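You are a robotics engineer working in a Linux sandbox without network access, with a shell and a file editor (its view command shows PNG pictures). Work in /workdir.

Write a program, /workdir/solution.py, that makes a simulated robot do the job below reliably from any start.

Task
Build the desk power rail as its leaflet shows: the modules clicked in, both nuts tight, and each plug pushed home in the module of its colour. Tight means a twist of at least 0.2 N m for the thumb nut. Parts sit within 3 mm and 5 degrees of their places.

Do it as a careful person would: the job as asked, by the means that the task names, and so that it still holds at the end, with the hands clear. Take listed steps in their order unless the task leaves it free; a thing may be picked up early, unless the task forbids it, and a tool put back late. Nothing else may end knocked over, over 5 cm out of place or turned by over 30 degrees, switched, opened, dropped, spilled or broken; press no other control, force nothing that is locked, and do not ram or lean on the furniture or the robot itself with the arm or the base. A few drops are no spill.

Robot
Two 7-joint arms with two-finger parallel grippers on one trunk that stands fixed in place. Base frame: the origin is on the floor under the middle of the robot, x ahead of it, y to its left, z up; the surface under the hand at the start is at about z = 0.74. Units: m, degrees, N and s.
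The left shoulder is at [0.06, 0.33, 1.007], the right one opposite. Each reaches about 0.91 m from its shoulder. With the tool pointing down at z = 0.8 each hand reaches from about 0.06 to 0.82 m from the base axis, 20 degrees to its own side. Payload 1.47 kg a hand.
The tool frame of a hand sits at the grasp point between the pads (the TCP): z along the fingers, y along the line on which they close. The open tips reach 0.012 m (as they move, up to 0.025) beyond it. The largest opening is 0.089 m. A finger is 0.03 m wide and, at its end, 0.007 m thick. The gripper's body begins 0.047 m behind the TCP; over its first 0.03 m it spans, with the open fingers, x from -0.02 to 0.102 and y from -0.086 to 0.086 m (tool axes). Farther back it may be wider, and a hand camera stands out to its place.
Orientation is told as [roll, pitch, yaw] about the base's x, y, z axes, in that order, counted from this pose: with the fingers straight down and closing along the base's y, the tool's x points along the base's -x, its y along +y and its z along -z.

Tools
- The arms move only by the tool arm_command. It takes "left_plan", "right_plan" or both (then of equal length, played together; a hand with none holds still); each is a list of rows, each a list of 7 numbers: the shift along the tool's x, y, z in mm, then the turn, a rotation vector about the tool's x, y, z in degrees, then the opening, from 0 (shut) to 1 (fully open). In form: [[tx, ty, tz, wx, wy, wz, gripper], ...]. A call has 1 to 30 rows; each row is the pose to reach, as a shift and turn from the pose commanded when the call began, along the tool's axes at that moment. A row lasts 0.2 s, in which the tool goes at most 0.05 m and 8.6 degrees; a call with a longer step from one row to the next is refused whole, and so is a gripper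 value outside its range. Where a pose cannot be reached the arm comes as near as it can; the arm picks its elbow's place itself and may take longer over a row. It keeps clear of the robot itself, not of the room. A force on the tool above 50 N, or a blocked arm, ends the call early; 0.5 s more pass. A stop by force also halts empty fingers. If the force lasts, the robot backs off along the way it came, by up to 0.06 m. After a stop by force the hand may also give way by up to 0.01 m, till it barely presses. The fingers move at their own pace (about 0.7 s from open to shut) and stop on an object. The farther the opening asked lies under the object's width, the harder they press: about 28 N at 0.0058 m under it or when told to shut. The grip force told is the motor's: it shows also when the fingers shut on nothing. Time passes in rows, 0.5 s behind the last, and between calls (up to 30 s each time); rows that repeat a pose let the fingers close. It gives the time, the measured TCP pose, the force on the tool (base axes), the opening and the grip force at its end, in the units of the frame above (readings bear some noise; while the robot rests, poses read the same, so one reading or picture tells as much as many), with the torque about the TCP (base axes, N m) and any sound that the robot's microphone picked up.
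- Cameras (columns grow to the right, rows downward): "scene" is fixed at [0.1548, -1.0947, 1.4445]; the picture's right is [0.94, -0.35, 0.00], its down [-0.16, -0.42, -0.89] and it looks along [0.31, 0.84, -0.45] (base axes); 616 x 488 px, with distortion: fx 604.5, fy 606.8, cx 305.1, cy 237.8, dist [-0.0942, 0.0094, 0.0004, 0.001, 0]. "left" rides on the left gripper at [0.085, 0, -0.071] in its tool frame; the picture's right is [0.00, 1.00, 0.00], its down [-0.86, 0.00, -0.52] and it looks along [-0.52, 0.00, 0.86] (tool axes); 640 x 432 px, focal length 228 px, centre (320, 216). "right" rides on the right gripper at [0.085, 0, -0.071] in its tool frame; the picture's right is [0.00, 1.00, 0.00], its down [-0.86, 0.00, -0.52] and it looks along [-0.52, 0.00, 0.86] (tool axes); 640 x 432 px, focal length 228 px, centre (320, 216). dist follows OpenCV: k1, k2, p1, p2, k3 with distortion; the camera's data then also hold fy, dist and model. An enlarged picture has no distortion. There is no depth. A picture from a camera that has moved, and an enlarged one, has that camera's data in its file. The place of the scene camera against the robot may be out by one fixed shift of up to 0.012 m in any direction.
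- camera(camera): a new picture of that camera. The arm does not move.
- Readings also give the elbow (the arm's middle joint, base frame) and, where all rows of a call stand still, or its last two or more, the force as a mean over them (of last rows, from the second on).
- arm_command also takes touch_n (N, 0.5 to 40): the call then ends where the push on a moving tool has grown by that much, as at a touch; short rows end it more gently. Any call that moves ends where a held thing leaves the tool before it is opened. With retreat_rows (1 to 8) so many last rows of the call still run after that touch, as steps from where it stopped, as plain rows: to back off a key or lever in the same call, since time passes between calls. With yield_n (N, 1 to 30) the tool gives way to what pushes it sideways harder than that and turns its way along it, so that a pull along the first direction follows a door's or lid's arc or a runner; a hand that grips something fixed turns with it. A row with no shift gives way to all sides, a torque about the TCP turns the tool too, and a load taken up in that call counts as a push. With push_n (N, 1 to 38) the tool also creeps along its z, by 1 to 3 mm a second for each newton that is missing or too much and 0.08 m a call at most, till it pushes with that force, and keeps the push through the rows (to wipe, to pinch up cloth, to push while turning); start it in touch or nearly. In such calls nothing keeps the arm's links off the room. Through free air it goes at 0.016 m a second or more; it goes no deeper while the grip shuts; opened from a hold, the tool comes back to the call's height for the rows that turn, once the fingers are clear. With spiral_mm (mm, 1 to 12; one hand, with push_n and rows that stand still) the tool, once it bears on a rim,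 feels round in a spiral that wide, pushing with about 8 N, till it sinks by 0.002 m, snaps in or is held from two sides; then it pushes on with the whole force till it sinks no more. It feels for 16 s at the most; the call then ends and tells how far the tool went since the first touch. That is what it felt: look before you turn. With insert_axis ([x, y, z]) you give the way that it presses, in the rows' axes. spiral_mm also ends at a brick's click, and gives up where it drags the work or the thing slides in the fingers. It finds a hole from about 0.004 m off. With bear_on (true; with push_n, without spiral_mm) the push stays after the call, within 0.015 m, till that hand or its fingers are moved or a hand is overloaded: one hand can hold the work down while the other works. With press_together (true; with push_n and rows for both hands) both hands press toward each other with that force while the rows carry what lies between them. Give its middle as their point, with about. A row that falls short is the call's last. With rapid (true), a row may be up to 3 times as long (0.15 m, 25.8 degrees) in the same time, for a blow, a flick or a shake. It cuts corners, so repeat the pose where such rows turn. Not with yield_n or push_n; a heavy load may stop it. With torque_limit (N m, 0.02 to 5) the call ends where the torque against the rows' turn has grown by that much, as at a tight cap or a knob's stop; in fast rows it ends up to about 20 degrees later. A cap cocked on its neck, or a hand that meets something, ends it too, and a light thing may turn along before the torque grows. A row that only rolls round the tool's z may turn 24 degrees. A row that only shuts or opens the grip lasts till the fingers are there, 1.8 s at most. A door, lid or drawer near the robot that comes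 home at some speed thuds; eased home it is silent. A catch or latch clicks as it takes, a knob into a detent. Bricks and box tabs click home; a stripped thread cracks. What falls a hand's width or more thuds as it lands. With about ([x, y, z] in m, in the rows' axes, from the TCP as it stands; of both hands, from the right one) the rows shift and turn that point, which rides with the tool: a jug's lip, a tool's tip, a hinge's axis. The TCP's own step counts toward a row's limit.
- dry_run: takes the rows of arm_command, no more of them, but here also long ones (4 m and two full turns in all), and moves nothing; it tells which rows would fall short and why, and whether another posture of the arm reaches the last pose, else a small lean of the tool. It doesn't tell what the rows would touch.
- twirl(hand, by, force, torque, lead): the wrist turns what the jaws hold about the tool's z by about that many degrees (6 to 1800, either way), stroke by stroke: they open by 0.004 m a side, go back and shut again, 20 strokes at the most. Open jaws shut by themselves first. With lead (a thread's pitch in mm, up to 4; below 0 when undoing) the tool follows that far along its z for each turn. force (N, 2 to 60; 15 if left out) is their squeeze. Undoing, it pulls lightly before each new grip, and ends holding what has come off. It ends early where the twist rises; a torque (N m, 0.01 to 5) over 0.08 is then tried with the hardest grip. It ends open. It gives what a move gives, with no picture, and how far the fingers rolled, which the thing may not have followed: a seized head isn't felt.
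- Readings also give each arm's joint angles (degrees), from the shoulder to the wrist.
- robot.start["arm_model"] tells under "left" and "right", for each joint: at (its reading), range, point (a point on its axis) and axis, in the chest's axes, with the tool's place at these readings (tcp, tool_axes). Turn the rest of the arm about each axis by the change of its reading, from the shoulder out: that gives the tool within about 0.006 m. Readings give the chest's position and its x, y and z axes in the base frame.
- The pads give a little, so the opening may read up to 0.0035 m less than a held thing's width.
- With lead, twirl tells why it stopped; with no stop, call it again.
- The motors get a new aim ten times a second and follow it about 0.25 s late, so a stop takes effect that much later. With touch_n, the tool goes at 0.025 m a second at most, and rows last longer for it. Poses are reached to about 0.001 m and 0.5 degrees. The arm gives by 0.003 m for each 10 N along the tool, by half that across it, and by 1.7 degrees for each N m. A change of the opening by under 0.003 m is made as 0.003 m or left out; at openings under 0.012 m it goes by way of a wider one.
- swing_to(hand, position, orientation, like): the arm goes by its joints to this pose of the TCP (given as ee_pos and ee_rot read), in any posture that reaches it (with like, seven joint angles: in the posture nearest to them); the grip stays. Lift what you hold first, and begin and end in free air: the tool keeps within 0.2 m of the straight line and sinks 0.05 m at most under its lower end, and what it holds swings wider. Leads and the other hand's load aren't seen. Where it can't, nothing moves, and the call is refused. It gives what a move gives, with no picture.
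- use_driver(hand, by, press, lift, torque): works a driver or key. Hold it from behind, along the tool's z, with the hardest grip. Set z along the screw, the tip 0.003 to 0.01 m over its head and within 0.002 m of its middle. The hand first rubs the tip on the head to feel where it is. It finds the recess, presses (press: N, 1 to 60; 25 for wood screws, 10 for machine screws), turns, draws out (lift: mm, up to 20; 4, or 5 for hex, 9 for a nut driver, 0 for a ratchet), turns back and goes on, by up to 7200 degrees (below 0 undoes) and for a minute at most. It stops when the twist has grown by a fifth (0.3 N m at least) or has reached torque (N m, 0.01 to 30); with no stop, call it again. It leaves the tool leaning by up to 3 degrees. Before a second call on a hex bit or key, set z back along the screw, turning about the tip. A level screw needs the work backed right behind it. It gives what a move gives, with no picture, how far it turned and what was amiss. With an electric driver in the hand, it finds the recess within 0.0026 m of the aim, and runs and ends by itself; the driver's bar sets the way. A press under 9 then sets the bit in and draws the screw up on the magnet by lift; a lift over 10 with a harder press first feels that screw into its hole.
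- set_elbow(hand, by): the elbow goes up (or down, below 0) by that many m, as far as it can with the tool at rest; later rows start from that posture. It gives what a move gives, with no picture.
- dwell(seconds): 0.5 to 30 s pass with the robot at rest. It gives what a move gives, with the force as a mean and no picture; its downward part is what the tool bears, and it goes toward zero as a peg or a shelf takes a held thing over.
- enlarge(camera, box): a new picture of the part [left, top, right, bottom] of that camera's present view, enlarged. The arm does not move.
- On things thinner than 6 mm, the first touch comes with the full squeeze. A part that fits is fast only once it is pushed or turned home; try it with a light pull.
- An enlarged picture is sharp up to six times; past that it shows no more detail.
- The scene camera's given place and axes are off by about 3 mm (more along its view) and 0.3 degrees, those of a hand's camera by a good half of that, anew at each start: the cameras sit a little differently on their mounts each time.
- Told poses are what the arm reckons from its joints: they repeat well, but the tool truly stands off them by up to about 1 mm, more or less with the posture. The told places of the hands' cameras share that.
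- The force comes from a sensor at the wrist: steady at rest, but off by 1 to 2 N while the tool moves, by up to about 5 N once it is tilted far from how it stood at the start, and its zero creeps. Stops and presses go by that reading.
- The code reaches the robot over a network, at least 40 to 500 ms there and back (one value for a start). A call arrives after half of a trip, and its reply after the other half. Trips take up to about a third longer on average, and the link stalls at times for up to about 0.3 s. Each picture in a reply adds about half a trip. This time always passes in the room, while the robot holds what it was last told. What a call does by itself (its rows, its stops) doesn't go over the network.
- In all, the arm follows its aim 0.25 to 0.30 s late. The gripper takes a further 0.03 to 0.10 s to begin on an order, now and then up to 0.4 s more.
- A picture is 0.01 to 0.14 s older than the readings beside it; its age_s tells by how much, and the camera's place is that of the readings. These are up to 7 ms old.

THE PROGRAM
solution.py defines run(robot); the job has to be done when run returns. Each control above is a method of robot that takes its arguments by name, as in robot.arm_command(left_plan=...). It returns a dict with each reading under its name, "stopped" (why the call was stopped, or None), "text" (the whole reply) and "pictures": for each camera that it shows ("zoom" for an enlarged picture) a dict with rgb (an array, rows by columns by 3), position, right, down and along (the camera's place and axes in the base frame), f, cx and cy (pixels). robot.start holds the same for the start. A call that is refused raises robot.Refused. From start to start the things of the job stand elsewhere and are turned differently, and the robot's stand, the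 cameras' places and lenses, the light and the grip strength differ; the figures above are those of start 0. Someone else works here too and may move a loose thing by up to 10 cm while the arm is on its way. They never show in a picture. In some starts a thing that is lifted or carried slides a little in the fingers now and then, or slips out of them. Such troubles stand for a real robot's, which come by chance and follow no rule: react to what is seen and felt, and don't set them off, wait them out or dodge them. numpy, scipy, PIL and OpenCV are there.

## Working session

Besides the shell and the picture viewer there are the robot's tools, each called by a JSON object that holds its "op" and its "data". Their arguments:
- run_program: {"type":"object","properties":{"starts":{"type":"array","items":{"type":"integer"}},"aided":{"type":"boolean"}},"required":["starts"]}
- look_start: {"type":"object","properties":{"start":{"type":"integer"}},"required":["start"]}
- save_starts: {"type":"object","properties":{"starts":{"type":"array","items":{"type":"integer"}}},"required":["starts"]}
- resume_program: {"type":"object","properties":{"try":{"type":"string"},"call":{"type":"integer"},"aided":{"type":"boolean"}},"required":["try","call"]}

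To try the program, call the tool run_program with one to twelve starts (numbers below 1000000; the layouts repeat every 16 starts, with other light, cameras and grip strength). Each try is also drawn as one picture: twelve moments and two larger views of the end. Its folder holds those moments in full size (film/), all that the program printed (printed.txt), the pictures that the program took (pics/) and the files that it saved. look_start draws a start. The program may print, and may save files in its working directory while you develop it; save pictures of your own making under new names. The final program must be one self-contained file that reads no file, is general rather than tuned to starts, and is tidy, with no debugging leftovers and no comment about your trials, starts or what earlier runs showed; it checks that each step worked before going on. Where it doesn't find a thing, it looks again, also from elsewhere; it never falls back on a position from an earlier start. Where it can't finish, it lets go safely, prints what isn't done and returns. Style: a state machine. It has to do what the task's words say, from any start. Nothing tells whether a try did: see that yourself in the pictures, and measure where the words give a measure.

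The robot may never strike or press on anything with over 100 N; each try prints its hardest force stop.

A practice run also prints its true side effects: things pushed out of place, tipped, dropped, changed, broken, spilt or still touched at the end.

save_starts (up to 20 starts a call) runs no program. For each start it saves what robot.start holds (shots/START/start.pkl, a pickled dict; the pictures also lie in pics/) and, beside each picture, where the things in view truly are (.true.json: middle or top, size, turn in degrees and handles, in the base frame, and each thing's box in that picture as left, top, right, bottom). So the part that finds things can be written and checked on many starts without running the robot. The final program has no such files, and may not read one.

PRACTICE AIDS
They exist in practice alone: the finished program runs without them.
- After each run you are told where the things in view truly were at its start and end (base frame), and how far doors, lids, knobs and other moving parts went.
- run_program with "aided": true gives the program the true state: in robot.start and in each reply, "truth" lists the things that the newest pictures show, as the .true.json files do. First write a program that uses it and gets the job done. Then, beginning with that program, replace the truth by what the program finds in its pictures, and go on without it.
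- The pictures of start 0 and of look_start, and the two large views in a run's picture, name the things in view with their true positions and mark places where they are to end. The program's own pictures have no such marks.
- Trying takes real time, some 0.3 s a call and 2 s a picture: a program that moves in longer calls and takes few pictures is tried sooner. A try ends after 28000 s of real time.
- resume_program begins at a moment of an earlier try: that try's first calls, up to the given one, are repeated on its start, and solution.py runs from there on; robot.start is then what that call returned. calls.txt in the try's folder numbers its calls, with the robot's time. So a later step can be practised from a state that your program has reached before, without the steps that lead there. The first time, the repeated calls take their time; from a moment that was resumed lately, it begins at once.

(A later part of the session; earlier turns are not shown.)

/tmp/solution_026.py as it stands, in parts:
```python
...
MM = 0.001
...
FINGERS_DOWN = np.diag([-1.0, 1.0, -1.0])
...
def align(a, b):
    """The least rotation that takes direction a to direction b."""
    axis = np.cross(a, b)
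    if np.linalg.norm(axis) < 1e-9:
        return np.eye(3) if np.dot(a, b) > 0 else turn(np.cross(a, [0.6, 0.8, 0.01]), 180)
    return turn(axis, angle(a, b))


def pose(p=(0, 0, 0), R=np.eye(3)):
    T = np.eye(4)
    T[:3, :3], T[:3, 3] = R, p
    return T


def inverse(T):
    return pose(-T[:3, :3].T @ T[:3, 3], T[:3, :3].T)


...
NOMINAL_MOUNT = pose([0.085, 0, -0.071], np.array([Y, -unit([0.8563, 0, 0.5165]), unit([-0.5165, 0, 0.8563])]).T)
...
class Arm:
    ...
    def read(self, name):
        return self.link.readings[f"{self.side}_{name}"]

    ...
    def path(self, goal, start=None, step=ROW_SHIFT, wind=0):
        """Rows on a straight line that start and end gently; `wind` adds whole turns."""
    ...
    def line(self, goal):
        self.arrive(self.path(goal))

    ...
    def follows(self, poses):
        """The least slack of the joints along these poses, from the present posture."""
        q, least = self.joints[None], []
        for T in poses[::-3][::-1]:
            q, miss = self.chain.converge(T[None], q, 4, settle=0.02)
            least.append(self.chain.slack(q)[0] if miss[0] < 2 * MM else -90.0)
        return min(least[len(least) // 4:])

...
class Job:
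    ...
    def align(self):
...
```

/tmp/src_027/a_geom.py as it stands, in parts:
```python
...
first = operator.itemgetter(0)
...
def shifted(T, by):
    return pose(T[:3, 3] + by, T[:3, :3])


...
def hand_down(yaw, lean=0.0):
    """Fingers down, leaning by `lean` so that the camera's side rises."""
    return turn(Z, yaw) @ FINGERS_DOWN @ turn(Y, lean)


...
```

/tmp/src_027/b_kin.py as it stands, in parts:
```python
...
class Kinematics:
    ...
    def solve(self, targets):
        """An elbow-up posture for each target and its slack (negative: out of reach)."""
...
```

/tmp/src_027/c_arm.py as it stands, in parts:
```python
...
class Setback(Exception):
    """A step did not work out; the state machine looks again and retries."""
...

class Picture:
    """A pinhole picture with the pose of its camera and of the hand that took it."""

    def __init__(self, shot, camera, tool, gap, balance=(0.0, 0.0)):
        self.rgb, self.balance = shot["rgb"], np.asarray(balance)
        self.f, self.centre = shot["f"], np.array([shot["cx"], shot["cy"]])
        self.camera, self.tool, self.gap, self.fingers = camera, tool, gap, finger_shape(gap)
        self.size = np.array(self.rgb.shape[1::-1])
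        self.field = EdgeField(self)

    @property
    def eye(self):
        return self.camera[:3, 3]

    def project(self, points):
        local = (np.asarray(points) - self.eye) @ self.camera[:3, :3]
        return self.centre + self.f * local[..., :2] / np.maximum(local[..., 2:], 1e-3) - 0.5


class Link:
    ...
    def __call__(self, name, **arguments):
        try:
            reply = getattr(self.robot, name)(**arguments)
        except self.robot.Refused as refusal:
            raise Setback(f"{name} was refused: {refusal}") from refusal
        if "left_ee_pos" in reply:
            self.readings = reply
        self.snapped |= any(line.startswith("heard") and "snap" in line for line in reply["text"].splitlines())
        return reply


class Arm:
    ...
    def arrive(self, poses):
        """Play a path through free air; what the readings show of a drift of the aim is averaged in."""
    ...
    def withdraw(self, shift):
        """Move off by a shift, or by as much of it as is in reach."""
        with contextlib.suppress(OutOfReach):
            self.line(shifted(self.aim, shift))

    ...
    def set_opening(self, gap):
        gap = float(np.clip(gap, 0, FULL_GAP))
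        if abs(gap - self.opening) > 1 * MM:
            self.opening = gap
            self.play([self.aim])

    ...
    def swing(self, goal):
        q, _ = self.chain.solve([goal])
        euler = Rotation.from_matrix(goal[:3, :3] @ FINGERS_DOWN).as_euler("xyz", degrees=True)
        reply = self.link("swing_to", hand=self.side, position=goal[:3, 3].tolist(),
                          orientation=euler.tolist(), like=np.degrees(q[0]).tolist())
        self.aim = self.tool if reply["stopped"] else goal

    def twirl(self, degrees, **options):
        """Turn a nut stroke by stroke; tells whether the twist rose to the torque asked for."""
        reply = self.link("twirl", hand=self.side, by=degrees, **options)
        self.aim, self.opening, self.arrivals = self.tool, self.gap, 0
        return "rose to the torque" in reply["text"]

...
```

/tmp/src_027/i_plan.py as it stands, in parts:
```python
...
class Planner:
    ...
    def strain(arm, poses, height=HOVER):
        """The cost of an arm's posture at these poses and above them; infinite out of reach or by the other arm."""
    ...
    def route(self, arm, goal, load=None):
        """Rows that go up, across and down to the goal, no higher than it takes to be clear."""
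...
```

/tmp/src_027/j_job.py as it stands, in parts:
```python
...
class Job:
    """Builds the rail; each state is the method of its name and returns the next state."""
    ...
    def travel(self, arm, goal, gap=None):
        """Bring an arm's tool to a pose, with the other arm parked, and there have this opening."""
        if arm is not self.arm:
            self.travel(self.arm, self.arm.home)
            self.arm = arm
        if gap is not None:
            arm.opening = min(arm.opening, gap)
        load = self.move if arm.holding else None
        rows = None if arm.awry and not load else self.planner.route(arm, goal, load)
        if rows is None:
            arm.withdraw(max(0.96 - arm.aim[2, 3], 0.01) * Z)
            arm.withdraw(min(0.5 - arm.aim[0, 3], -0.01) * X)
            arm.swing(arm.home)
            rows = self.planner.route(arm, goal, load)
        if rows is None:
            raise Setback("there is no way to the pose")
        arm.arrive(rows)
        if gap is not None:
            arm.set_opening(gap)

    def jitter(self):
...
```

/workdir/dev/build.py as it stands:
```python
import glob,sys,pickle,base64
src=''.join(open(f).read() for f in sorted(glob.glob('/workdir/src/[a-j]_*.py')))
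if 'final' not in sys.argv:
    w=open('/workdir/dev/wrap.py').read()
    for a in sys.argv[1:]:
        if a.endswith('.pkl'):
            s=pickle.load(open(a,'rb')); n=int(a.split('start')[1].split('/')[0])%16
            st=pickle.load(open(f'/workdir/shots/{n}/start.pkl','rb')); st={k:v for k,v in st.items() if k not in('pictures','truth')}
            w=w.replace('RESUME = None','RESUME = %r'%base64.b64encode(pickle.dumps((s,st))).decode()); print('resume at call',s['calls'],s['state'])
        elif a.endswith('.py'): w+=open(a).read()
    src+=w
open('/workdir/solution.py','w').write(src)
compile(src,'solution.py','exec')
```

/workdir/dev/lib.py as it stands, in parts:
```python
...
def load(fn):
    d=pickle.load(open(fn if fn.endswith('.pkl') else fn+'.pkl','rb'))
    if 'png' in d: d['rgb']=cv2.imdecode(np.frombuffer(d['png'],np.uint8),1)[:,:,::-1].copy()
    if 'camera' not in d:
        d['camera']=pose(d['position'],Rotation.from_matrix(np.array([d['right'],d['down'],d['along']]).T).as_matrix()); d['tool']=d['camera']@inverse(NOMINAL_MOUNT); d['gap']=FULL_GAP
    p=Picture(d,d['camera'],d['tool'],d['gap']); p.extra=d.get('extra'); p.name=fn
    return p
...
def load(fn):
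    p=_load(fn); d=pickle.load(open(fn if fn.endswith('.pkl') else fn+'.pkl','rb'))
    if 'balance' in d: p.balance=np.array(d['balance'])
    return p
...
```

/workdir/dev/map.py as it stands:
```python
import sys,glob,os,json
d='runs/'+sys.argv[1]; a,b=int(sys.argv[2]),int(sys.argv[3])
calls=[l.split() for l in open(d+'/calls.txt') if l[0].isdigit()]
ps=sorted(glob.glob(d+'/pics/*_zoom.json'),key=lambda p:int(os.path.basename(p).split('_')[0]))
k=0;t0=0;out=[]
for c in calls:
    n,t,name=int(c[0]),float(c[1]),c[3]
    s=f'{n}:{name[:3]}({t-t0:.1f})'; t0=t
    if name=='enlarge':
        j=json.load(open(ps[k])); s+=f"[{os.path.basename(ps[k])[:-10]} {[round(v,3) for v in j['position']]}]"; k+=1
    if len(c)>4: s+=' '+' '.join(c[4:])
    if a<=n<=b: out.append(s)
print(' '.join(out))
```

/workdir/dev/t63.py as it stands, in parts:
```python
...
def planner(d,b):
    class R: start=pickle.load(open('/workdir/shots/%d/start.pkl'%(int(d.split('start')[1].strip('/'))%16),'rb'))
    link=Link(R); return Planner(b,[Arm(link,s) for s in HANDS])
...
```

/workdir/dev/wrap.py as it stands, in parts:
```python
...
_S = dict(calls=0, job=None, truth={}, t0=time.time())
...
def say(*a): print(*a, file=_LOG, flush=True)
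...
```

{"op": "resume_program", "data": {"try": "028_start230", "call": 655}}

```text
start 230: the program ran to its end; ended at 1938 s after 184 calls; force stops 0; side effects: none; picture: runs/030_start230/film.png
truly, at the start (base frame, m): end block middle [0.743, -0.209, 0.769], turned 166.0 degrees; end block middle [0.707, -0.28, 0.769], turned -11.0 degrees; rail fascia middle [0.61, -0.111, 0.763], turned -87.0 degrees; switch module middle [0.52, 0.227, 0.774], turned 150.0 degrees; white socket module middle [0.684, 0.336, 0.763], turned -82.0 degrees; white socket module middle [0.458, 0.133, 0.772], turned 19.0 degrees; red socket module middle [0.456, -0.044, 0.772], turned -36.0 degrees; blank module middle [0.508, -0.49, 0.762], turned -90.0 degrees; usb module middle [0.392, -0.331, 0.751], turned 170.0 degrees; phone module middle [0.685, -0.467, 0.769], turned -104.0 degrees; network module middle [0.742, -0.469, 0.769], turned -92.0 degrees; audio module middle [0.746, -0.396, 0.769], turned -33.0 degrees; video module middle [0.444, -0.492, 0.751], turned -150.0 degrees; thumb nut middle [0.567, -0.359, 0.765], turned 93.0 degrees; thumb nut middle [0.616, -0.41, 0.765], turned -2.0 degrees; red charger middle [0.71, 0.215, 0.787], turned -90.0 degrees
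truly, at the end (base frame, m): end block middle [0.53, 0.095, 0.774], turned 90.0 degrees; end block middle [0.529, -0.266, 0.774], turned 90.0 degrees; rail fascia middle [0.53, -0.085, 0.782], turned -90.0 degrees; switch module middle [0.53, 0.052, 0.779], turned -90.0 degrees; white socket module middle [0.53, 0.007, 0.777], turned 90.0 degrees; white socket module middle [0.53, -0.04, 0.777], turned -90.0 degrees; red socket module middle [0.53, -0.086, 0.777], turned -90.0 degrees; blank module middle [0.53, -0.12, 0.777], turned -90.0 degrees; usb module middle [0.53, -0.143, 0.777], turned -90.0 degrees; phone module middle [0.53, -0.166, 0.777], turned -90.0 degrees; network module middle [0.53, -0.189, 0.777], turned -90.0 degrees; audio module middle [0.529, -0.211, 0.777], turned -90.0 degrees; video module middle [0.529, -0.235, 0.777], turned -90.0 degrees; thumb nut middle [0.531, 0.096, 0.795], turned -163.0 degrees; thumb nut middle [0.529, -0.266, 0.795], turned 103.0 degrees; red charger middle [0.53, -0.086, 0.8], turned 90.0 degrees
The power rail is built.
```

```bash
cd /workdir && grep -E -A5 "PULLTEST" runs/030_start230/log.txt | sed 's/  */ /g' | cut -c1-100; grep -E "heard|offset_from|SETBACK" runs/030_start230/log.txt | sed 's/  */ /g; s/ J \[[^]]*\]//' | cut -c1-170; echo; grep -h -E "passed its limit|SETBACK.*(refused|out of reach|no way)" runs/02[0-48]*/log.txt | sed 's/  */ /g' | cut -c1-220; python3 dev/map.py 027_start231 664 735; echo; python3 dev/map.py 027_start231 215 290
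```

```text
PULLTEST red charger snapped True
 #682 t1631 l arm3 [531.2 -85.8 825.1] [-0.3, 0.1, 89.9] F [0.1, 0.7, 1.6] gap 35.9 J [20, 43, 28, 8
 #683 t1632 l arm3 [531.1 -85.8 825.1] [-0.3, 0.1, 89.9] F [1.8, -0.2, 1.6] gap 35.9 J [20, 43, 28, 
 #684 t1634 l arm3 [531.1 -85.8 825.1] [-0.3, 0.1, 89.9] F [1.8, -0.3, 1.7] gap 35.9 J [20, 43, 28, 
 #685 t1635 l arm3 [531.1 -85.8 825.1] [-0.3, 0.1, 89.9] F [3.4, -0.9, 1.1] gap 35.9 J [20, 43, 28, 
 #686 t1636 l arm3 [531. -85.7 825.1] [-0.3, 0.1, 89.9] F [4.2, -1.8, -0.6] gap 35.9 J [20, 43, 28, 
--
PULLTEST usb stick snapped True
 #727 t1715 l arm3 [ 531.2 -142. 823.9] [0.1, 0.0, -0.1] F [0.7, 1.1, 2.6] gap 8.8 J [18, 58, 46, 68
 #728 t1716 l arm3 [ 531.2 -142. 823.9] [0.1, 0.1, -0.1] F [0.7, 0.4, 2.0] gap 8.8 J [18, 58, 46, 68
 #729 t1718 l arm3 [ 531.2 -142. 823.9] [0.1, 0.1, -0.1] F [1.3, 0.3, 2.0] gap 8.8 J [18, 58, 46, 68
 #730 t1719 l arm3 [ 531.2 -141.9 823.9] [0.1, 0.1, -0.1] F [1.2, -0.3, 0.0] gap 8.8 J [18, 58, 46, 
 #731 t1720 l arm3 [ 531.2 -141.9 824. ] [0.1, 0.1, -0.1] F [1.3, -0.5, -2.6] gap 8.8 J [18, 58, 46,
--
PULLTEST network tester snapped True
 #771 t1801 l arm3 [ 531. -186.9 823. ] [-0.1, 4.9, 90.0] F [0.3, 0.0, 2.6] gap 16.1 J [21, 64, 52, 
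 #772 t1802 l arm3 [ 531. -186.9 823. ] [0.0, 4.9, 90.0] F [0.3, -0.8, 2.3] gap 16.1 J [21, 64, 52, 
 #773 t1804 l arm3 [ 531. -186.8 823. ] [0.0, 4.9, 90.0] F [0.5, -2.7, 1.8] gap 16.1 J [20, 64, 52, 
 #774 t1805 l arm3 [ 531. -186.7 823. ] [0.0, 4.9, 90.0] F [0.7, -2.8, 2.2] gap 16.1 J [20, 64, 52, 
 #775 t1806 l arm3 [ 531.1 -186.9 823.1] [0.0, 4.8, 90.0] F [0.3, -1.5, 0.4] gap 16.1 J [21, 64, 52,
--
PULLTEST video stick snapped True
 #825 t1915 r arm3 [ 536.2 -234.6 831.7] [-0.2, -14.2, 179.7] F [2.1, 0.3, 1.3] gap 12.0 J [56, 35, 
 #826 t1917 r arm3 [ 536.2 -234.6 831.7] [-0.2, -14.3, 179.7] F [3.3, 0.4, -0.9] gap 12.0 J [56, 35,
 #827 t1918 r arm3 [ 536.2 -234.6 831.7] [-0.2, -14.3, 179.7] F [3.2, 0.5, -0.6] gap 12.0 J [56, 35,
 #828 t1919 r arm3 [ 536.2 -234.6 831.8] [-0.1, -14.3, 179.8] F [4.1, 0.7, -3.0] gap 12.0 J [56, 35,
 #829 t1920 r arm3 [ 536.1 -234.6 831.8] [-0.1, -14.2, 179.8] F [5.2, 0.7, -5.5] gap 12.0 J [56, 35,
 #680 t1628 l arm5 {'push_n': 22} [530.7 -85.5 825.1] [-0.8, 0.5, 89.9] F [-0.6, 1.7, 21.7] gap 35.9 ['heard: snap']
 offset_from_seat [0.2 0. 0. ] r[0.4 0.4 0.2]
 #724 t1711 l arm5 {'push_n': 15} [ 530.8 -141.8 824.3] [-0.5, -0.5, -0.1] F [1.2, 0.3, 13.5] gap 8.8 ['heard: snap']
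 offset_from_seat [-0. -0.7 0.4] r[-0.1 0. 0.1]
 #768 t1797 l arm5 {'push_n': 15} [ 530.6 -186.4 823.2] [-0.5, 5.4, 90.1] F [1.2, -0.3, 13.5] gap 16.1 ['heard: snap']
 offset_from_seat [-0.3 0. 0.6] r[ 0.6 1.1 -0.1]
 #823 t1912 r arm5 {'push_n': 33} [ 535.8 -234.8 831.9] [-0.4, -13.8, 179.8] F [0.0, 0.1, 29.8] gap 12.0 ['heard: snap']
 offset_from_seat [-0. -0.7 -0.2] r[-0.1 0.4 0.1]

 !!SETBACK LOCATE audio module swing_to was refused: it found no way there; nothing moved
 #1288 t3544 r arm3 [466.7 -49.6 851.2] [10.2, 56.9, 152.9] F [-1.4, -0.6, 1.1] gap 38.9 J [58, 22, -3, 121, -65, 67, 132] ['stops so far: 1, the hardest at 57 N', 'stopped in row 2 (right hand): the force on the tool pa
 !!SETBACK PICK network tester stopped in row 2 (right hand): the force on the tool passed its limit at 57 N (the readings are from after the stop); the commanded pose is now the measured one
664:arm(1.8) 665:arm(2.5) 666:arm(1.2) 667:enl(0.1)[723 [0.529, 0.215, 0.996]] 668:arm(2.5) 669:enl(0.1)[725 [0.529, 0.376, 0.995]] 670:arm(3.0) 671:arm(3.3) 672:arm(1.2) 673:enl(0.1)[729 [0.608, -0.392, 0.944]] 674:arm(2.4) 675:enl(0.1)[731 [0.608, -0.232, 0.944]] 676:arm(5.7) 677:enl(0.0)[733 [0.595, -0.312, 0.923]] 678:arm(1.5) 679:arm(1.9) 680:arm(1.5) 681:arm(1.0) 682:arm(1.4) 683:arm(3.4) 684:arm(2.4) 685:arm(1.7) 686:enl(0.1)[743 [0.502, -0.313, 1.099]] 687:arm(2.2) 688:arm(1.2) 689:arm(1.7) 690:enl(0.1)[748 [0.492, -0.313, 1.139]] 691:arm(2.3) 692:arm(1.2) 693:arm(1.7) 694:enl(0.1)[753 [0.482, -0.313, 1.179]] 695:arm(2.2) 696:arm(1.3) 697:arm(1.6) 698:enl(0.1)[758 [0.472, -0.313, 1.219]] 699:arm(4.9) 700:arm(1.2) 701:enl(0.1)[761 [0.495, -0.168, 0.903]] 702:arm(6.0) 703:arm(4.8) 704:arm(1.6) 705:enl(0.1)[766 [0.446, -0.242, 0.824]] 706:arm(2.1) 707:arm(1.1) 708:arm(1.8) 709:arm(2.4) 710:arm(1.3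) 711:swi(4.2) 712:arm(3.2) 713:arm(1.2) 714:enl(0.1)[775 [0.361, -0.248, 0.944]] 715:arm(2.5) 716:enl(0.1)[777 [0.361, -0.089, 0.945]] 717:arm(9.7) 718:arm(1.2) 719:swi(2.7) 720:arm(3.4) 721:enl(0.2)[782 [0.468, -0.196, 0.885]] 722:arm(1.5) 723:arm(1.8) 724:arm(1.5) 725:arm(1.2) 726:arm(1.4) 727:arm(4.2) 728:enl(0.1)[789 [0.529, 0.017, 0.922]] 729:arm(1.5) 730:enl(0.1)[791 [0.529, 0.017, 0.91]] 731:arm(1.4) 732:arm(1.6) 733:arm(1.6) 734:arm(1.0) 735:arm(1.8)

215:swi(3.0) 216:arm(3.5) 217:enl(0.0)[251 [0.42, 0.177, 0.891]] 218:arm(1.6) 219:arm(1.8) 220:arm(1.7) 221:arm(1.0) 222:arm(1.4) 223:arm(4.1) 224:enl(0.1)[259 [0.53, 0.157, 0.918]] 225:arm(1.5) 226:enl(0.1)[261 [0.53, 0.157, 0.907]] 227:arm(1.3) 228:arm(2.2) 229:arm(1.6) 230:arm(1.6) 231:arm(1.6) 232:arm(1.6) 233:arm(1.0) 234:arm(1.8) 235:arm(3.9) 236:arm(1.2) 237:enl(0.1)[272 [0.529, -0.001, 0.976]] 238:arm(2.5) 239:enl(0.1)[274 [0.529, 0.16, 0.977]] 240:arm(3.8) 241:arm(3.1) 242:arm(1.0) 243:enl(0.1)[279 [0.601, -0.275, 0.97]] 244:arm(2.4) 245:enl(0.2)[281 [0.602, -0.114, 0.969]] 246:arm(5.8) 247:enl(0.1)[283 [0.601, -0.287, 0.908]] 248:arm(1.6) 249:arm(1.8) 250:arm(1.7) 251:arm(1.0) 252:arm(1.4) 253:arm(5.3) 254:enl(0.1)[291 [0.53, -0.035, 0.917]] 255:arm(1.5) 256:enl(0.1)[293 [0.531, -0.036, 0.905]] 257:arm(1.4) 258:arm(2.2) 259:arm(1.6) 260:arm(1.6) 261:arm(1.6) 262:arm(1.6) 263:arm(1.6) 264:arm(1.0) 265:arm(1.8) 266:arm(4.3) 267:arm(3.3) 268:enl(0.1)[305 [0.529, 0.136, 0.976]] 269:arm(2.4) 270:enl(0.1)[308 [0.529, -0.024, 0.975]] 271:arm(2.9) 272:arm(1.7) 273:arm(1.6) 274:arm(1.6) 275:arm(1.6) 276:arm(1.6) 277:arm(1.6) 278:arm(1.0) 279:arm(1.8) 280:arm(2.3) 281:arm(1.4) 282:enl(0.1)[320 [0.529, -0.023, 0.977]] 283:arm(2.5) 284:enl(0.0)[322 [0.529, 0.137, 0.976]] 285:arm(3.9) 286:arm(3.3) 287:arm(1.2) 288:enl(0.1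)[327 [0.705, -0.329, 0.966]] 289:arm(2.4) 290:enl(0.1)[329 [0.705, -0.169, 0.967]]
```

```bash
cd /workdir && for f in $(grep -l "swing_to was refused" runs/*/log.txt); do echo $f $(grep -c "swing_to was refused" $f); grep -B4 -A6 -m1 "swing_to was refused" $f | grep -v picture | sed 's/  */ /g' | cut -c1-160; done | head -70; cat src/b_kin.py; python3 - <<'E'
import json,numpy as np,sys
exec(open('/tmp/solution_026.py').read())
np.set_printoptions(precision=3,suppress=True)
for n in (733,743,758,761,766):
    j=json.load(open(f'/workdir/runs/027_start231/pics/{n}_zoom.json'))
    print(n,j['position'],j['right'],j['down'],j['along'])
    T=pose(j['position'],np.array([j['right'],j['down'],j['along']]).T)@inverse(NOMINAL_MOUNT)
    print('  tool',T[:3,3],Rotation.from_matrix(T[:3,:3]@FINGERS_DOWN).as_euler('xyz',degrees=True))
E
```

```text
runs/021_start178/log.txt 1
LOCATE audio module call 367 t722 real 902
 #368 t726 r arm16 [ 359.4 -419.8 1000. ] [-0.2, 0.2, -180.0] F [-0.2, 0.4, -0.1] gap 88.8 J [-16, -33, -1, 141, 0, 71, -17] 
 #369 t728 l arm3 [ 360.2 419.8 1010.1] [0.0, -0.1, 179.8] F [0.1, 0.3, -0.4] gap 53.2 J [-132, 53, 134, 137, -35, 87, 18] 
 #370 t729 l arm3 [ 350.2 419.7 1010. ] [0.0, -0.1, 179.8] F [0.0, 0.3, -0.1] gap 53.2 J [-134, 54, 136, 138, -35, 88, 18] 
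 !!SETBACK LOCATE audio module swing_to was refused: it found no way there; nothing moved
RECOVER audio module call 371 t729 real 907
CHOOSE audio module call 371 t729 real 907
LOCATE audio module call 371 t729 real 907
 #372 t730 l arm3 [ 350.4 419.8 1019.9] [-0.1, -0.1, 180.0] F [0.4, 0.1, -0.4] gap 53.2 J [-133, 54, 136, 136, -34, 89, 18] 
 #373 t732 l arm3 [ 340.4 419.3 1019.8] [-0.1, -0.1, -179.8] F [0.1, 0.4, -0.4] gap 53.2 J [-134, 56, 138, 138, -34, 90, 19] 
 #374 t736 l swi0 [ 359.4 419.7 1000.2] [0.0, 0.1, 179.9] F [0.3, 0.4, -0.3] gap 53.2 J [-16, -32, 0, 141, 0, 71, -17] 


# -------------------------------------------------------------- kinematics

class Kinematics:
    """One arm's chain, solved for many poses at once (angles in radians)."""

    def __init__(self, model, chest):
        self.q0 = np.radians(model["at"])
        self.low, self.high = np.radians(model["range"]).T
        self.axes = unit(np.array(model["axis"]) @ chest[:3, :3].T)
        self.points = apply(chest, model["point"])
        self.tool = chest @ pose(model["tcp"], np.array(model["tool_axes"]).T)
        self.shoulder = self.points[0]

    def forward(self, q):
        """Tool rotations and places, and each joint's axis and point."""
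        n = len(q)
        R, t = np.tile(np.eye(3), (n, 1, 1)), np.zeros((n, 3))
        axes, points = np.empty((n, 7, 3)), np.empty((n, 7, 3))
        for j, (a, p) in enumerate(zip(self.axes, self.points)):
            axes[:, j], points[:, j] = R @ a, R @ p + t
            K = np.cross(np.eye(3), a)
            d = (q[:, j] - self.q0[j])[:, None, None]
            R = R @ (np.eye(3) + np.sin(d) * K + (1 - np.cos(d)) * (K @ K))
            t = points[:, j] - R @ p
        return R @ self.tool[:3, :3], R @ self.tool[:3, 3] + t, axes, points

    def converge(self, targets, q, rounds, settle=0.3):
        """Damped least squares that draws the elbow upward; gives joints and misses."""
        q = q.copy()
        for _ in range(rounds + 1):
            R, t, axes, points = self.forward(q)
            spin = Rotation.from_matrix(targets[:, :3, :3] @ R.transpose(0, 2, 1)).as_rotvec()
            miss = np.hstack([targets[:, :3, 3] - t, 0.2 * spin])
            J = np.concatenate([np.cross(axes, t[:, None] - points), 0.2 * axes], axis=2)
            size = np.linalg.norm(miss, axis=1)
            damping = (1e-5 + 0.05 * size ** 2)[:, None, None] * np.eye(6)
            pull = np.zeros_like(q)
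            pull[:, 2] = -settle * q[:, 2]
            rest = miss - np.einsum("njk,nj->nk", J, pull)
            step = pull + (J @ np.linalg.solve(J.transpose(0, 2, 1) @ J + damping, rest[..., None]))[..., 0]
            step *= np.minimum(1, 0.5 / (np.abs(step).max(axis=1, keepdims=True) + 1e-9))
            q[:, :6] = np.clip(q + step, self.low, self.high)[:, :6]
            q[:, 6] += step[:, 6]
        return q, size

    def slack(self, q):
        """Least room left to a joint's end (degrees) or to the stretched or folded arm (mm)."""
        ends = np.degrees(np.minimum(q - self.low, self.high - q)).min(axis=1)
        wrist = self.forward(q)[3][:, 4] - self.shoulder
        stretch, fold = 0.648 - np.linalg.norm(wrist, axis=1), np.hypot(*wrist[:, :2].T) - 0.17
        return np.minimum(ends, np.minimum(stretch, fold) / MM)

    def solve(self, targets):
        """An elbow-up posture for each target and its slack (negative: out of reach)."""
        targets = np.asarray(targets)
        wrist = targets[:, :3, 3] - 0.25 * targets[:, :3, 2] - self.shoulder
        q = np.tile(np.radians([0.0, 10, 0, 80, 0, 70, 0]), (len(targets), 1))
        q[:, 0] = np.arctan2(wrist[:, 1], wrist[:, 0]) * self.axes[0][2]
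        R = self.forward(q)[0]
        twist = Rotation.from_matrix(R.transpose(0, 2, 1) @ targets[:, :3, :3]).as_quat()
        q[:, 6] += 2 * np.arctan2(twist[:, 2], twist[:, 3]) * np.sign(self.axes[6] @ self.tool[:3, 2])
        q, miss = self.converge(targets, q, 25)
        q[:, 6] = (q[:, 6] + np.pi) % (2 * np.pi) - np.pi
        return q, np.where(miss < 1 * MM, self.slack(q), -1.0)
733 [0.5951, -0.3123, 0.9229] [-0.0002, -1.0, 0.0016] [-0.9478, -0.0004, -0.3191] [0.3191, -0.0016, -0.9478]
  tool [ 0.594 -0.312  0.812] [   0.144   49.704 -179.9  ]
743 [0.5021, -0.3133, 1.0993] [0.0001, -1.0, 0.0014] [-0.9479, -0.0006, -0.3186] [0.3186, -0.0014, -0.9479]
  tool [ 0.501 -0.313  0.989] [   0.129   49.675 -179.895]
758 [0.4724, -0.313, 1.219] [0.0006, -1.0, 0.0014] [-0.9479, -0.0011, -0.3185] [0.3185, -0.0011, -0.9479]
  tool [ 0.472 -0.313  1.108] [   0.124   49.67  -179.869]
761 [0.495, -0.1678, 0.9034] [-0.4534, -0.8882, -0.0751] [-0.6175, 0.2522, 0.745] [-0.6427, 0.3842, -0.6628]
  tool [ 0.405 -0.118  0.861] [ -4.51  -17.195 154.292]
766 [0.4457, -0.2418, 0.8243] [-0.8662, -0.4996, 0.0043] [-0.2752, 0.4844, 0.8304] [-0.417, 0.7182, -0.557]
  tool [ 0.392 -0.149  0.796] [  0.273 -25.049 119.858]
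```

```bash
cd /workdir && cat > dev/x_swing.py <<'E'

def run(robot):
    job = _S['job'] = Job(robot)
    rng = np.random.default_rng(int(abs(robot.start['left_ee_pos'][0]) * 1e4))
    for arm in job.arms: arm.swing(arm.home)
    job.bench.rail = None
    stats = collections.Counter()
    def sw(arm, goal, like=True):
        k = {}
        if like is True: k['like'] = np.degrees(arm.chain.solve([goal])[0][0]).tolist()
        elif like is not False: k['like'] = like
        e = Rotation.from_matrix(goal[:3, :3] @ FINGERS_DOWN).as_euler('xyz', degrees=True)
        try: r = job.link('swing_to', hand=arm.side, position=goal[:3, 3].tolist(), orientation=e.tolist(), **k)
        except Setback as x: return False
        arm.aim = arm.tool if r['stopped'] else goal
        return True
    for arm in job.arms:
        for n in range(220):
            while True:
                far = n % 2 == 0
                p = [rng.uniform(0.42, 0.72) if far else rng.uniform(0.32, 0.55), arm.sign * rng.uniform(-0.1, 0.45 if far else 0.3), 0.87]
                T = pose(p, hand_down(rng.uniform(0, 360) if rng.random() < .5 else 180 + rng.normal() * 30, rng.uniform(30, 62) if far else rng.uniform(-35, 64)))
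                if job.planner.strain(arm, T[None])[0] < 0.4 and (T[:3, 3] - 0.3 * T[:3, 2])[0] < 0.72: break
            rows = job.planner.route(arm, T)
            stats['n'] += 1
            try:
                if rows is None:
                    stats['noroute'] += 1
                    say('NOROUTE')
                    arm.withdraw(max(0.96 - arm.aim[2, 3], 0.01) * Z)
                    arm.withdraw(min(0.5 - arm.aim[0, 3], -0.01) * X)
                    if not sw(arm, arm.home):
                        stats['refused'] += 1
                        say('REFUSED', arm.side, np.round(np.degrees(arm.joints)).tolist())
                        here = arm.aim
                        alts = [('high', lambda: sw(arm, shifted(arm.home, [0.1, -0.1 * arm.sign, 0.15]))),
                                ('level', lambda: sw(arm, pose(here[:3, 3], hand_down(180)))),
                                ('same', lambda: sw(arm, shifted(here, 0.02 * Z))),
                                ('goal', lambda: sw(arm, shifted(T, 0.09 * Z))),
                                ('any', lambda: sw(arm, arm.home, False))]
                        for i in rng.permutation(5):
                            ok = alts[i][1](); stats[alts[i][0] + str(ok)] += 1; say('ALT', alts[i][0], ok)
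                            if ok:
                                ok2 = sw(arm, arm.home); stats[alts[i][0] + '>home' + str(ok2)] += 1; say('HOME', ok2)
                                break
                    rows = job.planner.route(arm, T)
                if rows is None: stats['noroute2'] += 1; say('NOROUTE2'); continue
                arm.arrive(rows)
            except Setback as e:
                stats[str(e)[:30]] += 1; say('SETBACK', e)
            if n % 2 and arm.awry:
                try: job.arm = arm; job.travel(arm, arm.home)
                except Setback as e: stats['awry ' + str(e)[:30]] += 1; say('AWRY', e, np.round(np.degrees(arm.joints)).tolist())
        for _ in range(6):
            try: job.arm = arm; job.travel(arm, arm.home); break
            except Setback: pass
    print(dict(stats))
E
python3 dev/build.py dev/x_swing.py
```

```text
(no output)
```

{"op": "run_program", "data": {"starts": [200,201], "aided": true}}

```text
start 200: the program ran to its end; ended at 3031 s after 830 calls; force stops 0; side effects: none; picture: runs/031_start200/film.png
truly, at the start (base frame, m): end block middle [0.738, -0.055, 0.769], turned 39.0 degrees; end block middle [0.723, 0.043, 0.769], turned -5.0 degrees; rail fascia middle [0.625, 0.115, 0.763], turned -90.0 degrees; switch module middle [0.6, 0.455, 0.774], turned 54.0 degrees; white socket module middle [0.7, 0.495, 0.772], turned 5.0 degrees; white socket module middle [0.458, 0.305, 0.772], turned 13.0 degrees; red socket module middle [0.466, 0.486, 0.772], turned 71.0 degrees; blank module middle [0.44, -0.167, 0.762], turned 180.0 degrees; usb module middle [0.395, -0.261, 0.751], turned 158.0 degrees; phone module middle [0.757, -0.217, 0.769], turned 15.0 degrees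; network module middle [0.515, -0.19, 0.769], turned 162.0 degrees; audio module middle [0.625, -0.195, 0.769], turned -94.0 degrees; video module middle [0.51, -0.25, 0.772], turned -90.0 degrees; thumb nut middle [0.656, -0.258, 0.765], turned 39.0 degrees; thumb nut middle [0.688, -0.188, 0.765], turned 125.0 degrees; red charger middle [0.71, 0.415, 0.787], turned -90.0 degrees
truly, at the end (base frame, m): end block middle [0.738, -0.055, 0.769], turned 39.0 degrees; end block middle [0.723, 0.043, 0.769], turned -5.0 degrees; rail fascia middle [0.625, 0.115, 0.763], turned -90.0 degrees; switch module middle [0.6, 0.455, 0.774], turned 54.0 degrees; white socket module middle [0.7, 0.495, 0.772], turned 5.0 degrees; white socket module middle [0.458, 0.305, 0.772], turned 13.0 degrees; red socket module middle [0.466, 0.486, 0.772], turned 71.0 degrees; blank module middle [0.44, -0.167, 0.762], turned 180.0 degrees; usb module middle [0.395, -0.261, 0.751], turned 158.0 degrees; phone module middle [0.757, -0.217, 0.769], turned 15.0 degrees; network module middle [0.515, -0.19, 0.769], turned 162.0 degrees; audio module middle [0.625, -0.195, 0.769], turned -94.0 degrees; video module middle [0.51, -0.25, 0.772], turned -90.0 degrees; thumb nut middle [0.656, -0.258, 0.765], turned 39.0 degrees; thumb nut middle [0.688, -0.188, 0.765], turned 125.0 degrees; red charger middle [0.71, 0.415, 0.787], turned -90.0 degrees
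{'n': 440, 'a pose was out of reach': 1, 'noroute': 4}

start 201: the program ran to its end; ended at 2743 s after 806 calls; force stops 0; side effects: none; picture: runs/031_start201/film.png
truly, at the start (base frame, m): end block middle [0.703, -0.028, 0.769], turned -152.0 degrees; end block middle [0.699, -0.176, 0.769], turned -118.0 degrees; rail fascia middle [0.625, -0.035, 0.763], turned -90.0 degrees; switch module middle [0.6, 0.23, 0.774], turned -90.0 degrees; white socket module middle [0.689, 0.331, 0.772], turned 57.0 degrees; white socket module middle [0.431, 0.355, 0.762], turned 79.0 degrees; red socket module middle [0.5, 0.275, 0.772], turned 173.0 degrees; blank module middle [0.596, -0.3, 0.769], turned 92.0 degrees; usb module middle [0.451, -0.435, 0.763], turned -103.0 degrees; phone module middle [0.53, -0.325, 0.769], turned -50.0 degrees; network module middle [0.68, -0.399, 0.769], turned -122.0 degrees; audio module middle [0.428, -0.365, 0.754], turned -178.0 degrees; video module middle [0.655, -0.336, 0.769], turned 30.0 degrees; thumb nut middle [0.755, -0.293, 0.765], turned 114.0 degrees; thumb nut middle [0.737, -0.36, 0.765], turned 81.0 degrees; red charger middle [0.71, 0.265, 0.787], turned -90.0 degrees
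truly, at the end (base frame, m): end block middle [0.703, -0.028, 0.769], turned -152.0 degrees; end block middle [0.699, -0.176, 0.769], turned -118.0 degrees; rail fascia middle [0.625, -0.035, 0.763], turned -90.0 degrees; switch module middle [0.6, 0.23, 0.774], turned -90.0 degrees; white socket module middle [0.689, 0.331, 0.772], turned 57.0 degrees; white socket module middle [0.431, 0.355, 0.762], turned 79.0 degrees; red socket module middle [0.5, 0.275, 0.772], turned 173.0 degrees; blank module middle [0.596, -0.3, 0.769], turned 92.0 degrees; usb module middle [0.451, -0.435, 0.763], turned -103.0 degrees; phone module middle [0.53, -0.325, 0.769], turned -50.0 degrees; network module middle [0.68, -0.399, 0.769], turned -122.0 degrees; audio module middle [0.428, -0.365, 0.754], turned -178.0 degrees; video module middle [0.655, -0.336, 0.769], turned 30.0 degrees; thumb nut middle [0.755, -0.293, 0.765], turned 114.0 degrees; thumb nut middle [0.737, -0.36, 0.765], turned 81.0 degrees; red charger middle [0.71, 0.265, 0.787], turned -90.0 degrees
{'n': 440, 'a pose was out of reach': 1, 'noroute': 4}
```

```bash
cd /workdir && python3 - <<'E'
import json,numpy as np
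exec(open('/tmp/solution_026.py').read())
P={}
for n in (729,731,733,761,766):
    j=json.load(open(f'/workdir/runs/027_start231/pics/{n}_zoom.json'))
    P[n]=(pose(j['position'],Rotation.from_matrix(np.array([j['right'],j['down'],j['along']]).T).as_matrix())@inverse(NOMINAL_MOUNT)).tolist()
s=open('/workdir/dev/x_swing.py').read()
s=s[:s.index("    for arm in job.arms:\n        for n in range(220)")]
s+='''    P = {k: np.array(v) for k, v in %r.items()}
    arm = job.arm = job.arms[1]
    T = shifted(P[766], 0.04 * Z)
    for i in range(6):
        say('CASE', i)
        for k in (729, 731, 733): job.travel(arm, P[k])
        say('route', job.planner.route(arm, T) is not None, [arm.follows(arm.path(T, None, 25 * MM, w)) for w in (0, -1, 1)], 'awry', arm.awry, np.degrees(arm.chain.solve([arm.aim])[0]))
        arm.withdraw(max(0.96 - arm.aim[2, 3], 0.01) * Z)
        arm.withdraw(min(0.5 - arm.aim[0, 3], -0.01) * X)
        here = arm.aim
        def upright():
            try: arm.line(pose(here[:3, 3], align(here[:3, 2], -Z) @ here[:3, :3])); return True
            except Setback: return False
        alts = [('high', lambda: sw(arm, shifted(arm.home, [0.1, -0.1 * arm.sign, 0.15]))),
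                ('level', lambda: sw(arm, pose(here[:3, 3], hand_down(180)))),
                ('same', lambda: sw(arm, shifted(here, 0.02 * Z))),
                ('goal', lambda: sw(arm, shifted(T, 0.12 * Z))),
                ('any', lambda: sw(arm, arm.home, False)), ('upright', upright)]
        if sw(arm, arm.home): say('HOME at once'); continue
        say('ALT', alts[i][0], alts[i][1]())
        say('HOME', sw(arm, arm.home))
        for _ in range(8):
            try: job.travel(arm, arm.home); sw(arm, arm.home); break
            except Setback: arm.withdraw(0.03 * Z)
''' % P
open('/workdir/dev/x_swing2.py','w').write(s)
E
python3 dev/build.py dev/x_swing2.py
```

```text
(no output)
```

{"op": "run_program", "data": {"starts": [231], "aided": true}}

```text
start 231: the program ran to its end; ended at 122 s after 38 calls; force stops 0; side effects: none; picture: runs/032_start231/film.png
truly, at the start (base frame, m): end block middle [0.696, -0.059, 0.769], turned 53.0 degrees; end block middle [0.709, 0.113, 0.769], turned 142.0 degrees; rail fascia middle [0.625, 0.115, 0.763], turned -90.0 degrees; switch module middle [0.43, 0.293, 0.764], turned 176.0 degrees; white socket module middle [0.716, 0.489, 0.772], turned 20.0 degrees; white socket module middle [0.571, 0.482, 0.772], turned 54.0 degrees; red socket module middle [0.465, 0.37, 0.772], turned 133.0 degrees; blank module middle [0.577, -0.156, 0.769], turned 124.0 degrees; usb module middle [0.6, -0.195, 0.772], turned -90.0 degrees; phone module middle [0.703, -0.251, 0.769], turned 162.0 degrees; network module middle [0.428, -0.239, 0.751], turned 59.0 degrees; audio module middle [0.495, -0.146, 0.769], turned 144.0 degrees; video module middle [0.532, -0.312, 0.754], turned -32.0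 degrees; thumb nut middle [0.606, -0.314, 0.747], turned -107.0 degrees; thumb nut middle [0.548, -0.234, 0.765], turned 3.0 degrees; red charger middle [0.71, 0.415, 0.787], turned -90.0 degrees
truly, at the end (base frame, m): end block middle [0.696, -0.059, 0.769], turned 53.0 degrees; end block middle [0.709, 0.113, 0.769], turned 142.0 degrees; rail fascia middle [0.625, 0.115, 0.763], turned -90.0 degrees; switch module middle [0.43, 0.293, 0.764], turned 176.0 degrees; white socket module middle [0.716, 0.489, 0.772], turned 20.0 degrees; white socket module middle [0.571, 0.482, 0.772], turned 54.0 degrees; red socket module middle [0.465, 0.37, 0.772], turned 133.0 degrees; blank module middle [0.577, -0.156, 0.769], turned 124.0 degrees; usb module middle [0.6, -0.195, 0.772], turned -90.0 degrees; phone module middle [0.703, -0.251, 0.769], turned 162.0 degrees; network module middle [0.428, -0.239, 0.751], turned 59.0 degrees; audio module middle [0.495, -0.146, 0.769], turned 144.0 degrees; video module middle [0.532, -0.312, 0.754], turned -32.0 degrees; thumb nut middle [0.606, -0.314, 0.747], turned -107.0 degrees; thumb nut middle [0.548, -0.234, 0.765], turned 3.0 degrees; red charger middle [0.71, 0.415, 0.787], turned -90.0 degrees
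```

```bash
cd /workdir && sed 's/  */ /g; s/ F \[[^]]*\] gap [0-9.]*//' runs/032_start231/log.txt | cut -c1-170 | head -90
```

```text
 #1 t3 l swi0 [ 359.9 420.3 1000.3] [0.0, -0.1, -180.0] J [-17, -32, 0, 141, 0, 71, -17] 
 #2 t6 r swi0 [ 360. -419.9 1000. ] [0.0, -0.2, 179.8] J [-17, -32, 0, 141, 0, 72, -16] 
CASE 0
 #3 t10 r arm13 [ 563.2 -347.2 853.6] [0.2, 14.8, 135.3] J [-16, 10, 17, 128, -25, 34, 65] 
 #4 t12 r arm9 [ 561.9 -186.8 853.4] [0.2, 14.8, 135.4] J [-1, 16, 22, 120, -29, 43, 86] 
 #5 t16 r arm14 [ 593.5 -312.5 812.2] [-0.2, 49.7, 179.7] J [-30, 20, 30, 130, -163, 18, 155] 
route True [np.float64(-41.86480968786474), np.float64(-234.87029155369962), -90.0] awry True [[ 3.9 26.9 -0.4 146.2 3.9 -42.9 -0.4]]
 #6 t19 r arm9 [ 593.5 -312.8 960.6] [-0.2, 49.7, 179.7] J [-36, 1, 30, 125, -135, -6, 131] 
 #7 t21 r arm8 [ 499.8 -312.6 960.3] [-0.1, 49.7, 179.7] J [-6, -16, 6, 140, -164, -6, 165] 
 #8 t25 r swi0 [ 359.4 -420. 999.8] [0.0, -0.2, -180.0] J [-17, -32, 0, 141, 0, 72, -17] 
HOME at once
CASE 1
 #9 t28 r arm13 [ 562.1 -347.1 853.7] [0.1, 14.8, 135.1] J [-16, 10, 17, 128, -25, 34, 65] 
 #10 t31 r arm9 [ 562.3 -187. 853.6] [0.1, 14.8, 135.1] J [-1, 16, 22, 120, -29, 43, 86] 
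 #11 t34 r arm14 [ 595.1 -312.5 812.2] [0.3, 49.8, -179.8] J [-30, 20, 30, 129, -162, 18, 154] 
route True [np.float64(-41.67978236082717), np.float64(-234.8609625690857), -90.0] awry True [[ 3.9 26.9 -0.4 146.2 4. -42.8 -0.6]]
 #12 t38 r arm9 [ 594.5 -312.7 959.9] [0.3, 49.8, -179.8] J [-33, 1, 27, 125, -135, -5, 131] 
 #13 t40 r arm8 [ 499.6 -312.8 960.2] [0.4, 49.8, -179.8] J [-7, -16, 5, 140, -164, -6, 164] 
 #14 t45 r swi0 [ 360.4 -420. 999.6] [0.0, 0.0, 179.9] J [-16, -32, 0, 141, 0, 71, -16] 
HOME at once
CASE 2
 #15 t48 r arm13 [ 562.4 -347.5 853.7] [0.1, 14.8, 135.5] J [-16, 10, 17, 128, -24, 34, 64] 
 #16 t51 r arm9 [ 562.4 -186.9 853.6] [0.2, 14.8, 135.1] J [-1, 16, 22, 120, -29, 43, 86] 
 #17 t54 r arm14 [ 594.9 -312.6 812.7] [0.2, 49.7, -179.8] J [-30, 20, 30, 129, -163, 18, 155] 
route True [np.float64(-41.843660498819965), np.float64(-234.86452058214726), -90.0] awry True [[ 3.9 26.9 -0.4 146.2 4. -42.8 -0.5]]
 #18 t57 r arm9 [ 594.7 -313.4 960. ] [0.2, 49.7, -179.7] J [-35, 2, 29, 125, -135, -6, 131] 
 #19 t59 r arm8 [ 500. -312.6 959.9] [0.3, 49.7, -179.7] J [-6, -16, 6, 140, -166, -6, 167] 
 #20 t65 r swi0 [ 360.7 -420.3 1000.4] [0.2, -0.1, -179.9] J [-16, -32, 0, 141, 0, 72, -16] 
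HOME at once
CASE 3
 #21 t68 r arm13 [ 563. -347.1 853.4] [0.1, 14.8, 135.3] J [-16, 10, 17, 128, -25, 34, 65] 
 #22 t71 r arm9 [ 562.5 -187.5 854. ] [0.1, 14.8, 135.4] J [-1, 16, 22, 120, -29, 43, 86] 
 #23 t74 r arm14 [ 594. -312.1 812.3] [0.4, 49.6, -180.0] J [-30, 20, 30, 129, -162, 18, 154] 
route True [np.float64(-41.42807331229511), np.float64(-234.86030921693595), -90.0] awry True [[ 4. 26.9 -0.4 146.2 4.1 -42.8 -0.6]]
 #24 t77 r arm9 [ 594.5 -312.4 960.5] [-0.1, 49.9, 179.9] J [-36, 1, 30, 125, -136, -6, 132] 
 #25 t79 r arm8 [ 500. -312. 959.7] [0.1, 49.8, -179.9] J [-5, -16, 3, 140, -160, -6, 160] 
 #26 t84 r swi0 [ 360.1 -419.6 999.7] [0.1, 0.0, 180.0] J [-17, -32, 0, 141, 0, 71, -16] 
HOME at once
CASE 4
 #27 t87 r arm13 [ 562.7 -347.1 854. ] [0.3, 14.9, 135.6] J [-16, 10, 17, 128, -25, 34, 65] 
 #28 t89 r arm9 [ 562.3 -187.1 853.7] [0.3, 14.8, 135.1] J [-1, 16, 22, 120, -29, 43, 86] 
 #29 t92 r arm14 [ 594. -312. 812.] [0.1, 49.7, -179.8] J [-30, 20, 30, 129, -163, 18, 154] 
route True [np.float64(-41.62146992771476), np.float64(-234.86077462795916), -90.0] awry True [[ 3.9 26.9 -0.4 146.2 3.9 -42.8 -0.5]]
 #30 t96 r arm9 [ 594.9 -312.6 960.1] [0.1, 49.7, -179.8] J [-35, 2, 30, 125, -135, -6, 131] 
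 #31 t98 r arm8 [ 500.1 -312.4 959.9] [0.2, 49.7, -179.8] J [-6, -16, 5, 140, -165, -6, 166] 
 #32 t102 r swi0 [ 360.3 -420.7 1000. ] [0.2, 0.0, 179.9] J [-17, -32, 0, 141, 0, 71, -16] 
HOME at once
CASE 5
 #33 t105 r arm13 [ 562.8 -347.6 854. ] [0.2, 14.9, 135.5] J [-16, 10, 17, 128, -25, 34, 65] 
 #34 t108 r arm9 [ 562.6 -186.6 854. ] [0.3, 14.8, 135.5] J [-1, 16, 22, 120, -29, 43, 86] 
 #35 t111 r arm14 [ 594. -312. 812.1] [0.0, 49.6, 179.9] J [-30, 20, 30, 129, -162, 18, 155] 
route True [np.float64(-41.66109819913819), np.float64(-234.86149985396915), -90.0] awry True [[ 3.9 26.9 -0.4 146.2 4. -42.8 -0.5]]
 #36 t114 r arm9 [ 593.7 -312.9 959.5] [-0.1, 49.6, 179.9] J [-35, 1, 29, 125, -135, -6, 130] 
 #37 t116 r arm8 [ 499.3 -312.3 959.5] [0.0, 49.6, 179.9] J [-6, -16, 5, 140, -164, -6, 164] 
 #38 t122 r swi0 [ 360.2 -419.9 1000.5] [0.0, 0.2, -179.9] J [-16, -32, 0, 141, 0, 71, -17] 
HOME at once
```

```bash
cd /workdir && python3 - <<'E'
def sub(p,old,new):
    s=open(p).read(); assert s.count(old)==1,(p,old); open(p,'w').write(s.replace(old,new))
sub('src/j_job.py','''        load = self.move if arm.holding else None
        rows = None if arm.awry and not load else self.planner.route(arm, goal, load)
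        if rows is None:
            arm.withdraw(max(0.96 - arm.aim[2, 3], 0.01) * Z)
            arm.withdraw(min(0.5 - arm.aim[0, 3], -0.01) * X)
            arm.swing(arm.home)
            rows = self.planner.route(arm, goal, load)
        if rows is None:
            raise Setback("there is no way to the pose")
        arm.arrive(rows)
        if gap is not None:
            arm.set_opening(gap)
''','''        rows = self.way(arm, goal)
        for rise in (0, 0.06, 0.12):
            if rows is None:
                arm.untangle(rise)
                rows = self.way(arm, goal)
        if rows is None:
            raise Setback("there is no way to the pose")
        arm.arrive(rows)
        if gap is not None:
            arm.set_opening(gap)

    def way(self, arm, goal):
        """Rows to a pose, or None if the arm has to change its posture first."""
        load = self.move if arm.holding else None
        return None if arm.awry and not load else self.planner.route(arm, goal, load)
''')
sub('src/c_arm.py','''class Picture:''','''class Refusal(Setback):
    """The robot refused a call, and nothing moved."""


class Picture:''')
sub('src/c_arm.py','raise Setback(f"{name} was refused','raise Refusal(f"{name} was refused')
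sub('src/c_arm.py','''    def twirl(self''','''    def untangle(self, rise):
        """Draw back into free air and, if there is a way, swing into the elbow-up posture this far over home."""
        self.withdraw(max(0.96 + rise - self.aim[2, 3], 0.01) * Z)
        self.withdraw(min(0.5 - self.aim[0, 3], -0.01) * X)
        with contextlib.suppress(Refusal):
            self.swing(shifted(self.home, rise * Z))

    def twirl(self''')
E
python3 dev/build.py final && python3 dev/lint.py && python3 dev/build.py
```

```text
unused ['__call__', '__init__', 'choose', 'finish', 'insert', 'locate', 'pick', 'prepare', 'press', 'recover', 'set_down', 'survey', 'tighten', 'verify']
no_screens {'picture'}
lines >120: 0 >130: 0 120
```

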